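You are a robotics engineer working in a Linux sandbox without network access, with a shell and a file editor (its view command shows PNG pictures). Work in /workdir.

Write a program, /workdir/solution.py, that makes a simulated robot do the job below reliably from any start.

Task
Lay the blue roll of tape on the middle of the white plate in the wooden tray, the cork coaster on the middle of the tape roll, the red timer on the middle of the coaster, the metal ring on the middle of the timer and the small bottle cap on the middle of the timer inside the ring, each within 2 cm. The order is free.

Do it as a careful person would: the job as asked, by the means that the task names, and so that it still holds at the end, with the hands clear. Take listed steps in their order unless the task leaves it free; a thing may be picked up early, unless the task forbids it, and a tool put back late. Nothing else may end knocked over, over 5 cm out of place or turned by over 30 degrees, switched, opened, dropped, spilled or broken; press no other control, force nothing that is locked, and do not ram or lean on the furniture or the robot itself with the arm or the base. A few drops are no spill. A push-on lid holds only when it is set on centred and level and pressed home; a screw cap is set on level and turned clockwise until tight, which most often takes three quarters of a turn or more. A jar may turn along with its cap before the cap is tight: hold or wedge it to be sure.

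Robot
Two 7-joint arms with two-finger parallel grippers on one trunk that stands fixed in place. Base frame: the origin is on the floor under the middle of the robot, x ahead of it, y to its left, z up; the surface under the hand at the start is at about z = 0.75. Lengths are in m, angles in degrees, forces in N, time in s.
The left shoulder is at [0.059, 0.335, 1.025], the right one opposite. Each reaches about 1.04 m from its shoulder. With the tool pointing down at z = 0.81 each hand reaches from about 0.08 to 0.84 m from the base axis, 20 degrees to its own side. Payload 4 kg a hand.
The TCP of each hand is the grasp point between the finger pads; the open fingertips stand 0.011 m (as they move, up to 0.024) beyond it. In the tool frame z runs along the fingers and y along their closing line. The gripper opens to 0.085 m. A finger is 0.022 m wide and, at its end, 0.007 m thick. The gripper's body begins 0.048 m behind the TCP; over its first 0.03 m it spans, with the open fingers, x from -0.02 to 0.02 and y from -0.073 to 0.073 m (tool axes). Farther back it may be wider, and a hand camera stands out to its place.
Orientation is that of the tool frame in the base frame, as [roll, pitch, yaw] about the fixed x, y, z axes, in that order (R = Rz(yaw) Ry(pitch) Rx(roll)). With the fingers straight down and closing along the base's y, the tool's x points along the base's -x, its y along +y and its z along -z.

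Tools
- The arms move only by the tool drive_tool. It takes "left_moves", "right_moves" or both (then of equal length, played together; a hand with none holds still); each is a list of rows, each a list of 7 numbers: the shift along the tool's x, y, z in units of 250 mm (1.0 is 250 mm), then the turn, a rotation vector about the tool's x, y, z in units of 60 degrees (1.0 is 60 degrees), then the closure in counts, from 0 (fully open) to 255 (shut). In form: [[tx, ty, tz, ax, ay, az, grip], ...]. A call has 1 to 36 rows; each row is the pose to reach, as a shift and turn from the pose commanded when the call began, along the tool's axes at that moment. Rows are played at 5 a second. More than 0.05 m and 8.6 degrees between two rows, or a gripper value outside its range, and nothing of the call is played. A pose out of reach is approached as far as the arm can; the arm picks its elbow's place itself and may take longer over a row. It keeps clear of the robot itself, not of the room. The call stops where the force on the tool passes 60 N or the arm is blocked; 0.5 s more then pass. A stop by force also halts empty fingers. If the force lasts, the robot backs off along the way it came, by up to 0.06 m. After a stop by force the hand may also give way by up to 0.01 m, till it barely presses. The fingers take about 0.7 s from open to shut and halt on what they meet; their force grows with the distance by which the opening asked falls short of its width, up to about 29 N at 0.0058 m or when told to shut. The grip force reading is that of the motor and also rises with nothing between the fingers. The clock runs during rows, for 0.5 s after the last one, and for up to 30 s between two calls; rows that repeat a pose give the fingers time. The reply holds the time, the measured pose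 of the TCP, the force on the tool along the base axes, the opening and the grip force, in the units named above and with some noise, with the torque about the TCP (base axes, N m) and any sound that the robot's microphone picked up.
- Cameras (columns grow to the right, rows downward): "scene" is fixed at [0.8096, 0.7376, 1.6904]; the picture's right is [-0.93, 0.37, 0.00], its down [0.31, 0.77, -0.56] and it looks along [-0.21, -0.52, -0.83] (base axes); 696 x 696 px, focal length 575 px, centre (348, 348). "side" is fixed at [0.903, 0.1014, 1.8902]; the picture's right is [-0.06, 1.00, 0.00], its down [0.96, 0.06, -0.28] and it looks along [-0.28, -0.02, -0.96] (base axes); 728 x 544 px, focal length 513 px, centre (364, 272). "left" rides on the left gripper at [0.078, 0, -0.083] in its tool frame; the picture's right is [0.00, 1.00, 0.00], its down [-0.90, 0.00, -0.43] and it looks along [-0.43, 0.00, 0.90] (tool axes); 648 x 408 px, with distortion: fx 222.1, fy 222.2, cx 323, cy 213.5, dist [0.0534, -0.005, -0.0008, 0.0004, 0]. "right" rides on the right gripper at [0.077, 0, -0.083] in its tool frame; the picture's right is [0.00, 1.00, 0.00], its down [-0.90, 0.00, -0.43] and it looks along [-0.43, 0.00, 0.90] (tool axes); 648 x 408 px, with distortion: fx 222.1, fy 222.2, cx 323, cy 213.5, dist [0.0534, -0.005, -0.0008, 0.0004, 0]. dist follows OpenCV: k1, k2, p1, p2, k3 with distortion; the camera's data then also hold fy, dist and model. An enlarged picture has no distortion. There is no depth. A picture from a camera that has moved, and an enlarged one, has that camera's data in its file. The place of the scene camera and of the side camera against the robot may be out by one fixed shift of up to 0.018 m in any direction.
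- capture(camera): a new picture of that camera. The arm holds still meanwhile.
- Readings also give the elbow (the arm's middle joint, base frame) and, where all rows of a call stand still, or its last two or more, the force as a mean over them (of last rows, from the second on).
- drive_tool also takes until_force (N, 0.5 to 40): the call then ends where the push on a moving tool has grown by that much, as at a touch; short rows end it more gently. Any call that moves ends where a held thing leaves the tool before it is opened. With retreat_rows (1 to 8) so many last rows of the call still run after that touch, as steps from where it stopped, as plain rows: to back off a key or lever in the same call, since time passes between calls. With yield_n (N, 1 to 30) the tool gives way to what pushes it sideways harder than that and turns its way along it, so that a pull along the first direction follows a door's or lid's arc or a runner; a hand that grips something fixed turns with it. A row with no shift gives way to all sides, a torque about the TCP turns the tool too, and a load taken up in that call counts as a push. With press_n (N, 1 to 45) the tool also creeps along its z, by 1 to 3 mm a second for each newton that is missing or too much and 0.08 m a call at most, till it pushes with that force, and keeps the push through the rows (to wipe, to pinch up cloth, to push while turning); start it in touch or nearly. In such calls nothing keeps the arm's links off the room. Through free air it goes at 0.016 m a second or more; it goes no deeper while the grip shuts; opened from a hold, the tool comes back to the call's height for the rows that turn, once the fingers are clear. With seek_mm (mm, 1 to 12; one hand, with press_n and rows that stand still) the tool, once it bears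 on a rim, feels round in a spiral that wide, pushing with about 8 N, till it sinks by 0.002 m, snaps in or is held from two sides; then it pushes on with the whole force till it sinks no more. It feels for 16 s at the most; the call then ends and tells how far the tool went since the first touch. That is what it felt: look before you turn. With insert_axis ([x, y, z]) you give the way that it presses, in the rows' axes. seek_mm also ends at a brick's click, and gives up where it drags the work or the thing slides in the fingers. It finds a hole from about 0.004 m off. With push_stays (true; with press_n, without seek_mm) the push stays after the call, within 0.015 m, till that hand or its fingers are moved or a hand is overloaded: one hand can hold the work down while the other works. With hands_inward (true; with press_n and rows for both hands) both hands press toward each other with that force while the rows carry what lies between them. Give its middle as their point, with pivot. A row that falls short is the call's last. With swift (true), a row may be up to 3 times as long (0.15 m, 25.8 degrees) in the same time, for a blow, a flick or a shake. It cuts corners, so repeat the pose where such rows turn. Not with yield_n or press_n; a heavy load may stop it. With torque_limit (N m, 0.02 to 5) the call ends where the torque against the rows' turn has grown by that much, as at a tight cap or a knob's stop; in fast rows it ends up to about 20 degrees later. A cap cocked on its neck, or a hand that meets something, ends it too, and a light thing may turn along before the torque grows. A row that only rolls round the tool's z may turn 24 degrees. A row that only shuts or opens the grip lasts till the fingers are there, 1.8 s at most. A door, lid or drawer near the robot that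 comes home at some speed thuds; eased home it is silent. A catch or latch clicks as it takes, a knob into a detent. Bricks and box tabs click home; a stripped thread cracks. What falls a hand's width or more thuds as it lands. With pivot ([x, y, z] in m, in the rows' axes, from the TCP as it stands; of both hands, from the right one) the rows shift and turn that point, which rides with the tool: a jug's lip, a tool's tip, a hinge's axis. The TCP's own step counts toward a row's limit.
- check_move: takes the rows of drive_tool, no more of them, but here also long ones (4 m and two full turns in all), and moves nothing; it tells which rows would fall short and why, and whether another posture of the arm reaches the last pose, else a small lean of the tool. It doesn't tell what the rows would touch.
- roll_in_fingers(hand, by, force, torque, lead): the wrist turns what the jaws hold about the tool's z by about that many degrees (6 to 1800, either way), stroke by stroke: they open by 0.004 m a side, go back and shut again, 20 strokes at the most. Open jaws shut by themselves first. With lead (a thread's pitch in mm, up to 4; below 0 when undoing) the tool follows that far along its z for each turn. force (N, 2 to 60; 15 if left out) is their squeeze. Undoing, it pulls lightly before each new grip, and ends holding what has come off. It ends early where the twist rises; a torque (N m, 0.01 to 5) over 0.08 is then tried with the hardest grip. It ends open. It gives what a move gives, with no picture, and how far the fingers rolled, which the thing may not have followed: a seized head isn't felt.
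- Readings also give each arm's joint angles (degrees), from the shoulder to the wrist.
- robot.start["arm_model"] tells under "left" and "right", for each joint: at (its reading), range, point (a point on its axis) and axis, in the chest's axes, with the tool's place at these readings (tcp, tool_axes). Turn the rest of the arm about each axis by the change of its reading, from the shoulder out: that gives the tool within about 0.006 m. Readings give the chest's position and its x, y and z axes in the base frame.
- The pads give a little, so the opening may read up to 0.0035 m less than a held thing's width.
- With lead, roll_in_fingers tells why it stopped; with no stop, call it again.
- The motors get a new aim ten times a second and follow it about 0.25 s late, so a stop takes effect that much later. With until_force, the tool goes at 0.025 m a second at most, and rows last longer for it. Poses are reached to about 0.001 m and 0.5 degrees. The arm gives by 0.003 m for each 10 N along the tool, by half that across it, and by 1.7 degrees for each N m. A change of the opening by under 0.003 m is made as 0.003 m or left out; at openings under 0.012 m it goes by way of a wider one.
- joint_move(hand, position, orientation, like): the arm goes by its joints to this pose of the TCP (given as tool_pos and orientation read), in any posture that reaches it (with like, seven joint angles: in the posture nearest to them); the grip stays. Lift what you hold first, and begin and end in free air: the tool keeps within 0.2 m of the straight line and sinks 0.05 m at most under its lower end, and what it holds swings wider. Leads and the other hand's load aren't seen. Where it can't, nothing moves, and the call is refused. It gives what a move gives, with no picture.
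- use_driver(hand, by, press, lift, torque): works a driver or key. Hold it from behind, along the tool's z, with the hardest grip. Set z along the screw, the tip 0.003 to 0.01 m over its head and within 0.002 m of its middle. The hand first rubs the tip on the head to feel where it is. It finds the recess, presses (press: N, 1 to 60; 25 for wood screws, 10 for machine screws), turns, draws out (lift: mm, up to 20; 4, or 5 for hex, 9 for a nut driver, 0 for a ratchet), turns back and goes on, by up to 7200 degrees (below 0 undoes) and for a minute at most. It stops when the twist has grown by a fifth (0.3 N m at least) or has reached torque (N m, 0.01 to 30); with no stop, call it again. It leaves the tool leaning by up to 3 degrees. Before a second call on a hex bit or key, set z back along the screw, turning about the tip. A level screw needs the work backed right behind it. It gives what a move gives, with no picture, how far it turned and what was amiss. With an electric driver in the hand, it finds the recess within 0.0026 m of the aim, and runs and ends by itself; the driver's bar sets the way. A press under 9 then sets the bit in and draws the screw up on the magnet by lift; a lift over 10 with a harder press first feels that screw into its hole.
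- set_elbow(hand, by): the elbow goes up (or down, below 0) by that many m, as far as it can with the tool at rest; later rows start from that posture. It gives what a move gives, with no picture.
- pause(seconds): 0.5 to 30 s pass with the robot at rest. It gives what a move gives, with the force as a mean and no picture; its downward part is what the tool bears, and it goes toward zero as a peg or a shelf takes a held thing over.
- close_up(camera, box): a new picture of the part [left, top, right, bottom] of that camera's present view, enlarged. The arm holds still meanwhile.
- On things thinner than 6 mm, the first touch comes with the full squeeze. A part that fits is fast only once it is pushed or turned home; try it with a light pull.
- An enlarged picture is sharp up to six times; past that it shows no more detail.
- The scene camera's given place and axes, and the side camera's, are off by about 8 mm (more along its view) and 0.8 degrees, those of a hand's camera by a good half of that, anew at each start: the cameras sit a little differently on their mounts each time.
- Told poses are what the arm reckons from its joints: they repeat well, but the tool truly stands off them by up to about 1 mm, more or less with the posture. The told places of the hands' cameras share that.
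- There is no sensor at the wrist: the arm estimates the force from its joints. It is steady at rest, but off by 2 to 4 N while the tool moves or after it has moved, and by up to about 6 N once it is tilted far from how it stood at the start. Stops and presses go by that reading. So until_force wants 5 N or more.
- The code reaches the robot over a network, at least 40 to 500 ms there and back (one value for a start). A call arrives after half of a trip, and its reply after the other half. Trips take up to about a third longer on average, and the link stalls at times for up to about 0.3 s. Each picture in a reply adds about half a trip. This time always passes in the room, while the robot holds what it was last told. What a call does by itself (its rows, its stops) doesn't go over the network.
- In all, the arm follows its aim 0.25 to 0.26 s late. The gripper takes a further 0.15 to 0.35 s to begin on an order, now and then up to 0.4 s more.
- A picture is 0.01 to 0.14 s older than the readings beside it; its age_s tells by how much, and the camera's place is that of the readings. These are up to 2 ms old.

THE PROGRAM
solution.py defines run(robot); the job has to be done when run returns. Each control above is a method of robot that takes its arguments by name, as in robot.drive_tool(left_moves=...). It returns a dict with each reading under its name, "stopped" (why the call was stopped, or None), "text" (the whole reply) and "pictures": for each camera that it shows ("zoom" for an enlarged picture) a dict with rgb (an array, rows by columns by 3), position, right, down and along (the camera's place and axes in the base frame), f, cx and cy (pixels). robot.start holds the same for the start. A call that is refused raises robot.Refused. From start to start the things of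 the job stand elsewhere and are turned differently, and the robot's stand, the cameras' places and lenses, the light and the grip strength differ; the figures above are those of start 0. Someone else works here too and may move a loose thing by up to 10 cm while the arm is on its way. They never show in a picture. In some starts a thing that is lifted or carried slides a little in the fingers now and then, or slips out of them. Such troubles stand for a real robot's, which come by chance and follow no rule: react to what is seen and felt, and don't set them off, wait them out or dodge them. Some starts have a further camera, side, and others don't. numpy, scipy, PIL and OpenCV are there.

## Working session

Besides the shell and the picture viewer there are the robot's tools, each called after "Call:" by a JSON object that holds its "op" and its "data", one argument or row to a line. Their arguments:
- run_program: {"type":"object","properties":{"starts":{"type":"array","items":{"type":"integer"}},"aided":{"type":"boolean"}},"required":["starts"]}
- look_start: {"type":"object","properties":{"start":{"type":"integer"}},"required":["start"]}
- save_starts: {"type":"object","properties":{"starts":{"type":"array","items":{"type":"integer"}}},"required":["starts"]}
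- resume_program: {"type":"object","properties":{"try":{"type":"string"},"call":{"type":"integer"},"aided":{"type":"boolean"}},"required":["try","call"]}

Start 0 reads:
clock: 0.0
left_tool_pos: [0.5163, 0.1684, 1.0063]
left_orientation: [180.0, 0.0, 180.0]
left_ft_force: [0.0, 0.0, 0.0]
left_wrist_torque: [0.0, 0.0, 0.0]
left_grip_width: 0.0853
left_gripper_force: 0.0
left_joint angles: [-6.0, 31.9, -43.0, 79.5, 21.7, 77.0, 142.6]
left_elbow: [0.277, 0.36, 1.3839]
right_tool_pos: [0.4327, -0.1549, 1.0778]
right_orientation: [-180.0, 0.0, -180.0]
right_ft_force: [0.0, 0.0, 0.0]
right_wrist_torque: [0.0, 0.0, 0.0]
right_grip_width: 0.0853
right_gripper_force: 0.1
right_joint angles: [-5.2, 18.4, -42.2, 83.5, 12.3, 82.7, 142.9]
right_elbow: [0.1878, -0.349, 1.425]
chest position: [0.0001, 0.0002, 1.0248]
chest axes: [[1.0, 0.0, 0.0], [0.0, 1.0, 0.0], [0.0, 0.0, 1.0]]
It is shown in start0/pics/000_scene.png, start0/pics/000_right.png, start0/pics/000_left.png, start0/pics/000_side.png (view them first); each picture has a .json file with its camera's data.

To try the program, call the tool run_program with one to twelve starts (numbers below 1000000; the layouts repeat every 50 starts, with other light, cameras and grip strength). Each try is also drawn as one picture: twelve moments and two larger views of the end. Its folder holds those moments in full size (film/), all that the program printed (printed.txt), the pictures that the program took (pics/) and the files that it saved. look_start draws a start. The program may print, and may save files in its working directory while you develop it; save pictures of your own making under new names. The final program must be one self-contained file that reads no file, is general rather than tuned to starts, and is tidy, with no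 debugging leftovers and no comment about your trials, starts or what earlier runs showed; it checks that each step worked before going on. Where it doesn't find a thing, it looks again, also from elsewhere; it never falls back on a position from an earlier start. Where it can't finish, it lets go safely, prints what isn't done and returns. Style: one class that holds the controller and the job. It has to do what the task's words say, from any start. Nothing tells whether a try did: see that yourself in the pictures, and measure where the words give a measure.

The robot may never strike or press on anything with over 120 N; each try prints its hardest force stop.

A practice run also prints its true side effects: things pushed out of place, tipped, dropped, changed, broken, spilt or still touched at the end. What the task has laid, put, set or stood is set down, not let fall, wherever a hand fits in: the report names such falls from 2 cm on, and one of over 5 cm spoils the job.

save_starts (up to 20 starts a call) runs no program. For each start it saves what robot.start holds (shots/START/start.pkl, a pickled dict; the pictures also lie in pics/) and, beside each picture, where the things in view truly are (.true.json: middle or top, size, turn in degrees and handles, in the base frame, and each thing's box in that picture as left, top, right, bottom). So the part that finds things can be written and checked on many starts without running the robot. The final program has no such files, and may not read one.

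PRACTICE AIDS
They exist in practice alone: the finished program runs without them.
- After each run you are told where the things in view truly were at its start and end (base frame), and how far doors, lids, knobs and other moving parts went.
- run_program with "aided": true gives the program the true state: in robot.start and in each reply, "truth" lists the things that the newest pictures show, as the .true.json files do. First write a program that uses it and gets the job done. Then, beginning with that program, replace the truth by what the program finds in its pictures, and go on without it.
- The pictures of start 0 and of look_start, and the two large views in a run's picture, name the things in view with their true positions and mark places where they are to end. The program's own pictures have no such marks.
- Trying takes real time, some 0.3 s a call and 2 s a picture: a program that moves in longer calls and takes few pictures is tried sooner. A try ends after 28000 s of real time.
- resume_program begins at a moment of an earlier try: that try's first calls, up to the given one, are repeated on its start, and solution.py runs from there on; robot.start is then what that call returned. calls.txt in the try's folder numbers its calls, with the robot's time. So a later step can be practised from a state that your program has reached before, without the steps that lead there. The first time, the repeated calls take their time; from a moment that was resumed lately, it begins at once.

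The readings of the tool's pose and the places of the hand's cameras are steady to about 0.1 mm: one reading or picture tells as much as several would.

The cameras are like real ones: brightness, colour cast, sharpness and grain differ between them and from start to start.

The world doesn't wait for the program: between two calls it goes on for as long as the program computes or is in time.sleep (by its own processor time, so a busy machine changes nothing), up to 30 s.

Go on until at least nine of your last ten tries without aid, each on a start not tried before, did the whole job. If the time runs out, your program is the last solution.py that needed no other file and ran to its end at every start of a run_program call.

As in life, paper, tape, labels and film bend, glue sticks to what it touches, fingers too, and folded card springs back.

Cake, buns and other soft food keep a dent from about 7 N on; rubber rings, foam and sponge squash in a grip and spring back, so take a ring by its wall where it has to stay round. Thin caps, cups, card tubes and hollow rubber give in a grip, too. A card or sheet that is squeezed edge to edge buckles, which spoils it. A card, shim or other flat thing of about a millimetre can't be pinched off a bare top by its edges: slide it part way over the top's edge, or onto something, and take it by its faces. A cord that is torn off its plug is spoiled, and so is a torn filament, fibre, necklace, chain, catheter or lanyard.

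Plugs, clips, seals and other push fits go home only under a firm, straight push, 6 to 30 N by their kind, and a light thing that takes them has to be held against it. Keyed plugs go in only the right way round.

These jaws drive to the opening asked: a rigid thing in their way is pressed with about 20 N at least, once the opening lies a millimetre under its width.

```bash
cd /workdir; ls -laR . | head -50; cat start0/pics/*.json; nproc; python3 -V; pip list 2>/dev/null
```

```text
.:
total 16
drwxr-xr-x  4 agent agent 4096 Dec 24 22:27 .
drwxr-xr-x 22 root  root  4096 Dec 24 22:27 ..
drwxr-xr-x  2 agent agent 4096 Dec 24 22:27 pics
drwxr-xr-x  3 agent agent 4096 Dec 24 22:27 start0

./pics:
total 8
drwxr-xr-x 2 agent agent 4096 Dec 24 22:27 .
drwxr-xr-x 4 agent agent 4096 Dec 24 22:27 ..

./start0:
total 12
drwxr-xr-x 3 agent agent 4096 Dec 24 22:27 .
drwxr-xr-x 4 agent agent 4096 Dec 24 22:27 ..
drwxr-xr-x 2 agent agent 4096 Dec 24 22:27 pics

./start0/pics:
total 2048
drwxr-xr-x 2 agent agent   4096 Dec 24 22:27 .
drwxr-xr-x 3 agent agent   4096 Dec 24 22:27 ..
-rw-r--r-- 1 agent agent    274 Jan  1  1970 000_left.json
-rw-r--r-- 1 agent agent 318483 Jan  1  1970 000_left.png
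-rw-r--r-- 1 agent agent    273 Jan  1  1970 000_right.json
-rw-r--r-- 1 agent agent 369022 Jan  1  1970 000_right.png
-rw-r--r-- 1 agent agent    198 Jan  1  1970 000_scene.json
-rw-r--r-- 1 agent agent 734114 Jan  1  1970 000_scene.png
-rw-r--r-- 1 agent agent    196 Jan  1  1970 000_side.json
-rw-r--r-- 1 agent agent 642052 Jan  1  1970 000_side.png
{"position": [0.4382, 0.1686, 1.0892], "right": [0.0018, 1.0, -0.0002], "down": [0.9027, -0.0015, 0.4301], "along": [0.4301, -0.001, -0.9027], "f": 222.1, "cx": 323.0, "cy": 213.5, "fy": 222.2, "dist": [0.0534, -0.005, -0.0008, 0.0004, 0], "model": "radial", "age_s": 0.036}{"position": [0.3553, -0.1561, 1.1606], "right": [0.002, 1.0, 0.0004], "down": [0.9025, -0.002, 0.4308], "along": [0.4308, -0.0005, -0.9025], "f": 222.1, "cx": 323.0, "cy": 213.5, "fy": 222.2, "dist": [0.0534, -0.005, -0.0008, 0.0004, 0], "model": "radial", "age_s": 0.023}{"position": [0.8096, 0.7376, 1.6904], "right": [-0.9279, 0.3728, 0.0], "down": [0.3079, 0.7663, -0.5639], "along": [-0.2102, -0.5233, -0.8258], "f": 574.8, "cx": 348.0, "cy": 348.0, "age_s": 0.028}{"position": [0.903, 0.1014, 1.8902], "right": [-0.062, 0.9981, 0.0], "down": [0.9569, 0.0594, -0.2843], "along": [-0.2838, -0.0176, -0.9587], "f": 513.0, "cx": 364.0, "cy": 272.0, "age_s": 0.035}2
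Python 3.13.15
```

View /workdir/start0/pics/000_scene.png

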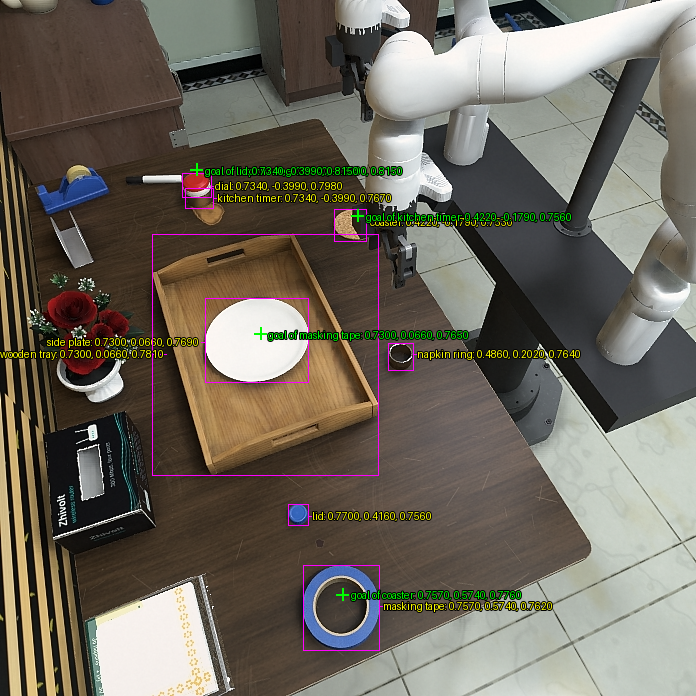

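View /workdir/start0/pics/000_side.png

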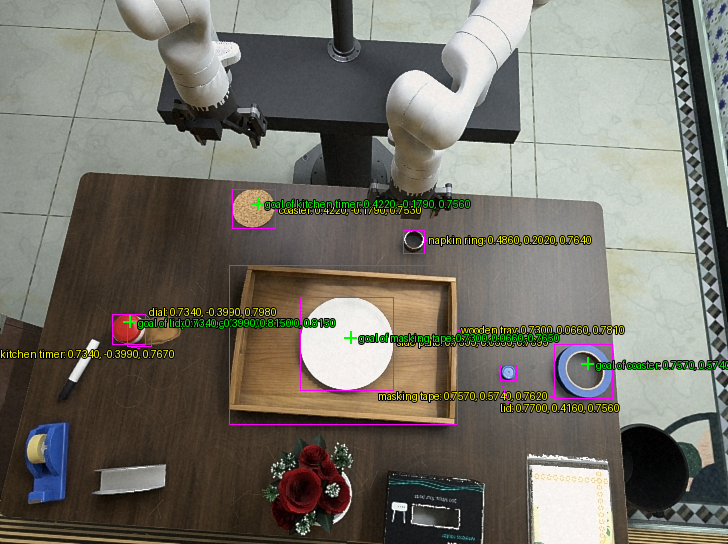

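View /workdir/start0/pics/000_left.png

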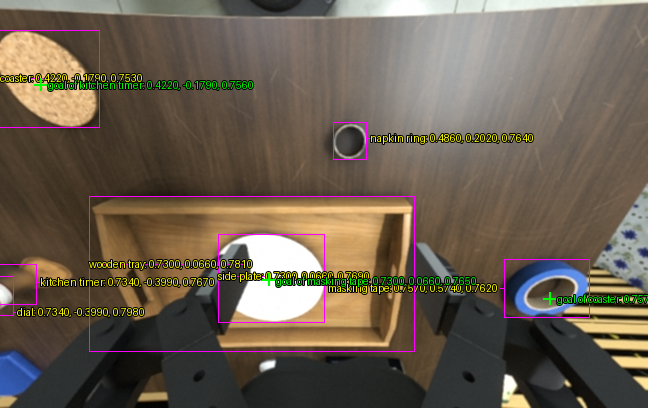

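View /workdir/start0/pics/000_right.png

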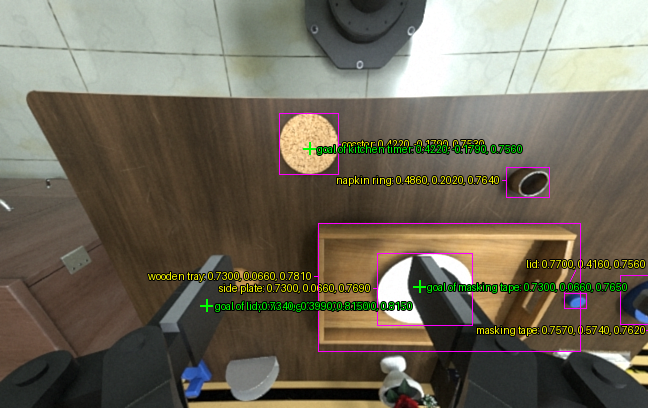

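Call:
{"op": "save_starts", "data": {
  "starts": [0,1,2,3,4,5,6,7,8,9,10,11,12,13,14,15,16,17,18,19]
}}

```text
shots/0: start.pkl, pics/000_scene.true.json, pics/000_right.true.json, pics/000_left.true.json, pics/000_side.true.json
shots/1: start.pkl, pics/000_scene.true.json, pics/000_right.true.json, pics/000_left.true.json, pics/000_side.true.json
shots/2: start.pkl, pics/000_scene.true.json, pics/000_right.true.json, pics/000_left.true.json, pics/000_side.true.json
shots/3: start.pkl, pics/000_scene.true.json, pics/000_right.true.json, pics/000_left.true.json, pics/000_side.true.json
shots/4: start.pkl, pics/000_scene.true.json, pics/000_right.true.json, pics/000_left.true.json, pics/000_side.true.json
shots/5: start.pkl, pics/000_scene.true.json, pics/000_right.true.json, pics/000_left.true.json, pics/000_side.true.json
shots/6: start.pkl, pics/000_scene.true.json, pics/000_right.true.json, pics/000_left.true.json, pics/000_side.true.json
shots/7: start.pkl, pics/000_scene.true.json, pics/000_right.true.json, pics/000_left.true.json, pics/000_side.true.json
shots/8: start.pkl, pics/000_scene.true.json, pics/000_right.true.json, pics/000_left.true.json, pics/000_side.true.json
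shots/9: start.pkl, pics/000_scene.true.json, pics/000_right.true.json, pics/000_left.true.json, pics/000_side.true.json
shots/10: start.pkl, pics/000_scene.true.json, pics/000_right.true.json, pics/000_left.true.json, pics/000_side.true.json
shots/11: start.pkl, pics/000_scene.true.json, pics/000_right.true.json, pics/000_left.true.json, pics/000_side.true.json
shots/12: start.pkl, pics/000_scene.true.json, pics/000_right.true.json, pics/000_left.true.json, pics/000_side.true.json
shots/13: start.pkl, pics/000_scene.true.json, pics/000_right.true.json, pics/000_left.true.json, pics/000_side.true.json
shots/14: start.pkl, pics/000_scene.true.json, pics/000_right.true.json, pics/000_left.true.json, pics/000_side.true.json
shots/15: start.pkl, pics/000_scene.true.json, pics/000_right.true.json, pics/000_left.true.json, pics/000_side.true.json
shots/16: start.pkl, pics/000_scene.true.json, pics/000_right.true.json, pics/000_left.true.json, pics/000_side.true.json
shots/17: start.pkl, pics/000_scene.true.json, pics/000_right.true.json, pics/000_left.true.json, pics/000_side.true.json
shots/18: start.pkl, pics/000_scene.true.json, pics/000_right.true.json, pics/000_left.true.json, pics/000_side.true.json
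shots/19: start.pkl, pics/000_scene.true.json, pics/000_right.true.json, pics/000_left.true.json, pics/000_side.true.json
```

```bash
cd /workdir; ls -R shots/0; for c in scene side left right; do cat shots/0/pics/000_$c.true.json; echo; echo; done; python3 -c "
import pickle
d=pickle.load(open('shots/0/start.pkl','rb'))
for k,v in d.items():
    if k=='pictures':
        for c,p in v.items(): print(c,{a:(b if a!='rgb' else b.shape) for a,b in p.items()})
    else: print(k,repr(v))
import numpy,scipy,cv2,PIL
print(numpy.__version__,scipy.__version__,cv2.__version__,PIL.__version__)
"; free -g
```

```text
shots/0:
pics
start.pkl

shots/0/pics:
000_left.json
000_left.png
000_left.true.json
000_right.json
000_right.png
000_right.true.json
000_scene.json
000_scene.png
000_scene.true.json
000_side.json
000_side.png
000_side.true.json
{"time_s": 0.0, "things": [{"name": "masking tape", "centre": [0.757, 0.574, 0.762], "size": [0.112, 0.112, 0.025], "yaw": 57.0, "tilt": 0, "foot_top_z": [0.75, 0.775], "box": [303, 565, 379, 650]}, {"name": "side plate", "top": [0.73, 0.066, 0.765], "size": [0.117, 0.117], "yaw": -90.0}, {"name": "coaster", "centre": [0.422, -0.179, 0.753], "size": [0.1, 0.1, 0.006], "yaw": 39.0, "tilt": 0, "foot_top_z": [0.75, 0.756], "box": [334, 209, 366, 241]}, {"name": "kitchen timer", "centre": [0.734, -0.399, 0.767], "size": [0.062, 0.062, 0.034], "yaw": -3.0, "tilt": 0, "foot_top_z": [0.75, 0.784], "box": [185, 188, 213, 208]}, {"name": "coaster", "top": [0.422, -0.179, 0.756], "size": [0.08, 0.08], "yaw": 39.0}, {"name": "napkin ring", "centre": [0.486, 0.202, 0.764], "size": [0.046, 0.046, 0.028], "yaw": 31.0, "tilt": 0, "foot_top_z": [0.75, 0.778], "box": [388, 343, 413, 370]}, {"name": "dial", "centre": [0.734, -0.399, 0.798], "moves": "turns", "axis":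 [0.0, 0.0, -1.0], "pivot": [0.734, -0.399, 0.789], "now": 0.0, "shut_open": [0.0, 355.0], "box": [182, 173, 211, 197]}, {"name": "lid", "centre": [0.77, 0.416, 0.756], "size": [0.032, 0.032, 0.013], "yaw": -90.0, "tilt": 0, "foot_top_z": [0.75, 0.763], "box": [288, 504, 308, 525]}, {"name": "side plate", "centre": [0.73, 0.066, 0.769], "size": [0.2, 0.197, 0.02], "yaw": -90.0, "tilt": 0, "foot_top_z": [0.759, 0.779], "box": [205, 298, 308, 382]}, {"name": "wooden tray", "centre": [0.73, 0.066, 0.781], "size": [0.46, 0.31, 0.062], "yaw": -90.0, "tilt": 0, "foot_top_z": [0.75, 0.812], "handles": [[0.73, 0.291, 0.806], [0.73, -0.158, 0.806]], "box": [152, 234, 378, 475]}]}

{"time_s": 0.0, "things": [{"name": "masking tape", "centre": [0.757, 0.574, 0.762], "size": [0.112, 0.112, 0.025], "yaw": 57.0, "tilt": 0, "foot_top_z": [0.75, 0.775], "box": [554, 344, 612, 398]}, {"name": "side plate", "top": [0.73, 0.066, 0.765], "size": [0.117, 0.117], "yaw": -90.0}, {"name": "coaster", "centre": [0.422, -0.179, 0.753], "size": [0.1, 0.1, 0.006], "yaw": 39.0, "tilt": 0, "foot_top_z": [0.75, 0.756], "box": [232, 189, 275, 228]}, {"name": "kitchen timer", "centre": [0.734, -0.399, 0.767], "size": [0.062, 0.062, 0.034], "yaw": -3.0, "tilt": 0, "foot_top_z": [0.75, 0.784], "box": [127, 319, 151, 346]}, {"name": "coaster", "top": [0.422, -0.179, 0.756], "size": [0.08, 0.08], "yaw": 39.0}, {"name": "napkin ring", "centre": [0.486, 0.202, 0.764], "size": [0.046, 0.046, 0.028], "yaw": 31.0, "tilt": 0, "foot_top_z": [0.75, 0.778], "box": [403, 230, 424, 253]}, {"name": "dial", "centre": [0.734, -0.399, 0.798], "moves": "turns", "axis": [0.0, 0.0, -1.0], "pivot": [0.734, -0.399, 0.789], "now": 0.0, "shut_open": [0.0, 355.0], "box": [112, 314, 145, 344]}, {"name": "lid", "centre": [0.77, 0.416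, 0.756], "size": [0.032, 0.032, 0.013], "yaw": -90.0, "tilt": 0, "foot_top_z": [0.75, 0.763], "box": [500, 365, 516, 380]}, {"name": "side plate", "centre": [0.73, 0.066, 0.769], "size": [0.2, 0.197, 0.02], "yaw": -90.0, "tilt": 0, "foot_top_z": [0.759, 0.779], "box": [300, 297, 393, 390]}, {"name": "wooden tray", "centre": [0.73, 0.066, 0.781], "size": [0.46, 0.31, 0.062], "yaw": -90.0, "tilt": 0, "foot_top_z": [0.75, 0.812], "handles": [[0.73, 0.291, 0.806], [0.73, -0.158, 0.806]], "box": [229, 265, 457, 424]}]}

{"time_s": 0.0, "things": [{"name": "masking tape", "centre": [0.757, 0.574, 0.762], "size": [0.112, 0.112, 0.025], "yaw": 57.0, "tilt": 0, "foot_top_z": [0.75, 0.775], "box": [504, 259, 589, 317]}, {"name": "side plate", "top": [0.73, 0.066, 0.765], "size": [0.117, 0.117], "yaw": -90.0}, {"name": "coaster", "centre": [0.422, -0.179, 0.753], "size": [0.1, 0.1, 0.006], "yaw": 39.0, "tilt": 0, "foot_top_z": [0.75, 0.756], "box": [-4, 30, 99, 127]}, {"name": "kitchen timer", "centre": [0.734, -0.399, 0.767], "size": [0.062, 0.062, 0.034], "yaw": -3.0, "tilt": 0, "foot_top_z": [0.75, 0.784], "box": [-29, 264, 36, 304]}, {"name": "coaster", "top": [0.422, -0.179, 0.756], "size": [0.08, 0.08], "yaw": 39.0}, {"name": "napkin ring", "centre": [0.486, 0.202, 0.764], "size": [0.046, 0.046, 0.028], "yaw": 31.0, "tilt": 0, "foot_top_z": [0.75, 0.778], "box": [333, 122, 366, 159]}, {"name": "dial", "centre": [0.734, -0.399, 0.798], "moves": "turns", "axis": [0.0, 0.0, -1.0], "pivot": [0.734, -0.399, 0.789], "now": 0.0, "shut_open": [0.0, 355.0], "box": [-32, 276, 13, 315]}, {"name": "lid", "centre": [0.77, 0.416, 0.756], "size": [0.032, 0.032, 0.013], "yaw": -90.0, "tilt": 0, "foot_top_z": [0.75, 0.763]}, {"name": "side plate", "centre": [0.73, 0.066, 0.769], "size": [0.2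, 0.197, 0.02], "yaw": -90.0, "tilt": 0, "foot_top_z": [0.759, 0.779], "box": [218, 234, 324, 322]}, {"name": "wooden tray", "centre": [0.73, 0.066, 0.781], "size": [0.46, 0.31, 0.062], "yaw": -90.0, "tilt": 0, "foot_top_z": [0.75, 0.812], "handles": [[0.73, 0.291, 0.806], [0.73, -0.158, 0.806]], "box": [89, 196, 414, 351]}]}

{"time_s": 0.0, "things": [{"name": "masking tape", "centre": [0.757, 0.574, 0.762], "size": [0.112, 0.112, 0.025], "yaw": 57.0, "tilt": 0, "foot_top_z": [0.75, 0.775], "box": [620, 275, 680, 324]}, {"name": "side plate", "top": [0.73, 0.066, 0.765], "size": [0.117, 0.117], "yaw": -90.0}, {"name": "coaster", "centre": [0.422, -0.179, 0.753], "size": [0.1, 0.1, 0.006], "yaw": 39.0, "tilt": 0, "foot_top_z": [0.75, 0.756], "box": [279, 113, 338, 174]}, {"name": "kitchen timer", "centre": [0.734, -0.399, 0.767], "size": [0.062, 0.062, 0.034], "yaw": -3.0, "tilt": 0, "foot_top_z": [0.75, 0.784]}, {"name": "coaster", "top": [0.422, -0.179, 0.756], "size": [0.08, 0.08], "yaw": 39.0}, {"name": "napkin ring", "centre": [0.486, 0.202, 0.764], "size": [0.046, 0.046, 0.028], "yaw": 31.0, "tilt": 0, "foot_top_z": [0.75, 0.778], "box": [506, 167, 549, 197]}, {"name": "dial", "centre": [0.734, -0.399, 0.798], "moves": "turns", "axis": [0.0, 0.0, -1.0], "pivot": [0.734, -0.399, 0.789], "now": 0.0, "shut_open": [0.0, 355.0]}, {"name": "lid", "centre": [0.77, 0.416, 0.756], "size": [0.032, 0.032, 0.013], "yaw": -90.0, "tilt": 0, "foot_top_z": [0.75, 0.763], "box": [564, 293, 586, 308]}, {"name": "side plate", "centre": [0.73, 0.066, 0.769], "size": [0.2, 0.197, 0.02], "yaw": -90.0, "tilt": 0, "foot_top_z": [0.759, 0.779], "box": [377, 253, 472, 325]}, {"name": "wooden tray", "centre": [0.73, 0.066, 0.781], "size": [0.46, 0.31, 0.062], "yaw": -90.0, "tilt": 0, "foot_top_z":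 [0.75, 0.812], "handles": [[0.73, 0.291, 0.806], [0.73, -0.158, 0.806]], "box": [318, 223, 580, 351]}]}

stopped None
text 'clock: 0.0\nleft_tool_pos: [0.5163, 0.1684, 1.0063]\nleft_orientation: [180.0, 0.0, 180.0]\nleft_ft_force: [0.0, 0.0, 0.0]\nleft_wrist_torque: [0.0, 0.0, 0.0]\nleft_grip_width: 0.0853\nleft_gripper_force: 0.0\nleft_joint angles: [-6.0, 31.9, -43.0, 79.5, 21.7, 77.0, 142.6]\nleft_elbow: [0.277, 0.36, 1.3839]\nright_tool_pos: [0.4327, -0.1549, 1.0778]\nright_orientation: [-180.0, 0.0, -180.0]\nright_ft_force: [0.0, 0.0, 0.0]\nright_wrist_torque: [0.0, 0.0, 0.0]\nright_grip_width: 0.0853\nright_gripper_force: 0.1\nright_joint angles: [-5.2, 18.4, -42.2, 83.5, 12.3, 82.7, 142.9]\nright_elbow: [0.1878, -0.349, 1.425]\nchest position: [0.0001, 0.0002, 1.0248]\nchest axes: [[1.0, 0.0, 0.0], [0.0, 1.0, 0.0], [0.0, 0.0, 1.0]]'
clock 0.0
left_tool_pos [0.5163, 0.1684, 1.0063]
left_orientation [180.0, 0.0, 180.0]
left_ft_force [0.0, 0.0, 0.0]
left_wrist_torque [0.0, 0.0, 0.0]
left_grip_width 0.0853
left_gripper_force 0.0
left_joint angles [-6.0, 31.9, -43.0, 79.5, 21.7, 77.0, 142.6]
left_elbow [0.277, 0.36, 1.3839]
right_tool_pos [0.4327, -0.1549, 1.0778]
right_orientation [-180.0, 0.0, -180.0]
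right_ft_force [0.0, 0.0, 0.0]
right_wrist_torque [0.0, 0.0, 0.0]
right_grip_width 0.0853
right_gripper_force 0.1
right_joint angles [-5.2, 18.4, -42.2, 83.5, 12.3, 82.7, 142.9]
right_elbow [0.1878, -0.349, 1.425]
chest position [0.0001, 0.0002, 1.0248]
chest axes [[1.0, 0.0, 0.0], [0.0, 1.0, 0.0], [0.0, 0.0, 1.0]]
scene {'position': array([0.8096, 0.7376, 1.6904]), 'right': array([-0.9279,  0.3728,  0.    ]), 'down': array([ 0.3079,  0.7663, -0.5639]), 'along': array([-0.2102, -0.5233, -0.8258]), 'f': 574.8, 'cx': 348.0, 'cy': 348.0, 'age_s': 0.028, 'rgb': (696, 696, 3)}
right {'position': array([ 0.3553, -0.1561,  1.1606]), 'right': array([2.e-03, 1.e+00, 4.e-04]), 'down': array([ 0.9025, -0.002 ,  0.4308]), 'along': array([ 4.308e-01, -5.000e-04, -9.025e-01]), 'f': 222.1, 'cx': 323.0, 'cy': 213.5, 'fy': 222.2, 'dist': array([ 0.0534, -0.005 , -0.0008,  0.0004,  0.    ]), 'model': 'radial', 'age_s': 0.023, 'rgb': (408, 648, 3)}
left {'position': array([0.4382, 0.1686, 1.0892]), 'right': array([ 1.8e-03,  1.0e+00, -2.0e-04]), 'down': array([ 0.9027, -0.0015,  0.4301]), 'along': array([ 0.4301, -0.001 , -0.9027]), 'f': 222.1, 'cx': 323.0, 'cy': 213.5, 'fy': 222.2, 'dist': array([ 0.0534, -0.005 , -0.0008,  0.0004,  0.    ]), 'model': 'radial', 'age_s': 0.036, 'rgb': (408, 648, 3)}
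side {'position': array([0.903 , 0.1014, 1.8902]), 'right': array([-0.062 ,  0.9981,  0.    ]), 'down': array([ 0.9569,  0.0594, -0.2843]), 'along': array([-0.2838, -0.0176, -0.9587]), 'f': 513.0, 'cx': 364.0, 'cy': 272.0, 'age_s': 0.035, 'rgb': (544, 728, 3)}
arm_model {'left': {'at': [-6.03, 31.92, -43.02, 79.49, 21.71, 77.0, 142.57], 'range': [[-175.0, 175.0], [-126.0, 126.0], [-175.0, 175.0], [2.0, 145.0], [-175.0, 175.0], [-117.0, 117.0], [-175.0, 175.0]], 'point': [[0.06, 0.33, -0.1284], [0.0594, 0.3353, 0.0], [0.1694, 0.3534, 0.1786], [0.2768, 0.3601, 0.3594], [0.4348, 0.2315, 0.3147], [0.5166, 0.1685, 0.2909], [0.5164, 0.1684, 0.1234]], 'axis': [[0.0, 0.0, -1.0], [-0.1051, 0.9945, 0.0], [0.5258, 0.0556, 0.8488], [0.499, 0.788, -0.3608], [0.7732, -0.5928, -0.2254], [0.6084, 0.7936, -0.0004], [-0.0006, -0.0001, -1.0]], 'slides': [False, False, False, False, False, False, False], 'tcp': [0.5163, 0.1684, -0.0186], 'tool_axes': [[-1.0, 0.0007, 0.0006], [0.0007, 1.0, -0.0001], [-0.0006, -0.0001, -1.0]]}, 'right': {'at': [-5.19, 18.42, -42.18, 83.52, 12.34, 82.75, 142.9], 'range': [[-175.0, 175.0], [-126.0, 126.0], [-175.0, 175.0], [2.0, 145.0], [-175.0, 175.0], [-117.0, 117.0], [-175.0, 175.0]], 'point': [[0.06, -0.33, -0.1284], [0.0595, -0.3354, 0.0], [0.1251, -0.3477, 0.1996], [0.1877, -0.3487, 0.4006], [0.3491, -0.2189, 0.3758], [0.4328, -0.1555, 0.3625], [0.4328, -0.1552, 0.195]], 'axis': [[0.0, 0.0, 1.0], [0.0905, 0.9959, 0.0], [-0.3147, 0.0286, -0.9488], [-0.5674, 0.7956, 0.2122], [-0.7916, -0.598, 0.1255], [-0.6028, 0.7979, 0.0001], [-0.0005, -0.0005, 1.0]], 'slides': [False, False, False, False, False, False, False], 'tcp': [0.4329, -0.1552, 0.053], 'tool_axes': [[-1.0, 0.0006, -0.0005], [0.0006, 1.0, 0.0005], [0.0005, 0.0005, -1.0]]}}
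2.3.5 1.16.1 4.12.0 12.3.0
               total        used        free      shared  buff/cache   available
Mem:               3           0           3           0           0           3
Swap:              0           0           0
```

Call:
{"op": "save_starts", "data": {
  "starts": [20,21,22,23,24,25,26,27,28,29,30,31,32,33,34,35,36,37,38,39]
}}

```text
shots/20: start.pkl, pics/000_scene.true.json, pics/000_right.true.json, pics/000_left.true.json, pics/000_side.true.json
shots/21: start.pkl, pics/000_scene.true.json, pics/000_right.true.json, pics/000_left.true.json, pics/000_side.true.json
shots/22: start.pkl, pics/000_scene.true.json, pics/000_right.true.json, pics/000_left.true.json, pics/000_side.true.json
shots/23: start.pkl, pics/000_scene.true.json, pics/000_right.true.json, pics/000_left.true.json, pics/000_side.true.json
shots/24: start.pkl, pics/000_scene.true.json, pics/000_right.true.json, pics/000_left.true.json, pics/000_side.true.json
shots/25: start.pkl, pics/000_scene.true.json, pics/000_right.true.json, pics/000_left.true.json, pics/000_side.true.json
shots/26: start.pkl, pics/000_scene.true.json, pics/000_right.true.json, pics/000_left.true.json, pics/000_side.true.json
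shots/27: start.pkl, pics/000_scene.true.json, pics/000_right.true.json, pics/000_left.true.json, pics/000_side.true.json
shots/28: start.pkl, pics/000_scene.true.json, pics/000_right.true.json, pics/000_left.true.json, pics/000_side.true.json
shots/29: start.pkl, pics/000_scene.true.json, pics/000_right.true.json, pics/000_left.true.json, pics/000_side.true.json
shots/30: start.pkl, pics/000_scene.true.json, pics/000_right.true.json, pics/000_left.true.json, pics/000_side.true.json
shots/31: start.pkl, pics/000_scene.true.json, pics/000_right.true.json, pics/000_left.true.json, pics/000_side.true.json
shots/32: start.pkl, pics/000_scene.true.json, pics/000_right.true.json, pics/000_left.true.json, pics/000_side.true.json
shots/33: start.pkl, pics/000_scene.true.json, pics/000_right.true.json, pics/000_left.true.json, pics/000_side.true.json
shots/34: start.pkl, pics/000_scene.true.json, pics/000_right.true.json, pics/000_left.true.json, pics/000_side.true.json
shots/35: start.pkl, pics/000_scene.true.json, pics/000_right.true.json, pics/000_left.true.json, pics/000_side.true.json
shots/36: start.pkl, pics/000_scene.true.json, pics/000_right.true.json, pics/000_left.true.json, pics/000_side.true.json
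shots/37: start.pkl, pics/000_scene.true.json, pics/000_right.true.json, pics/000_left.true.json, pics/000_side.true.json
shots/38: start.pkl, pics/000_scene.true.json, pics/000_right.true.json, pics/000_left.true.json, pics/000_side.true.json
shots/39: start.pkl, pics/000_scene.true.json, pics/000_right.true.json, pics/000_left.true.json, pics/000_side.true.json
```

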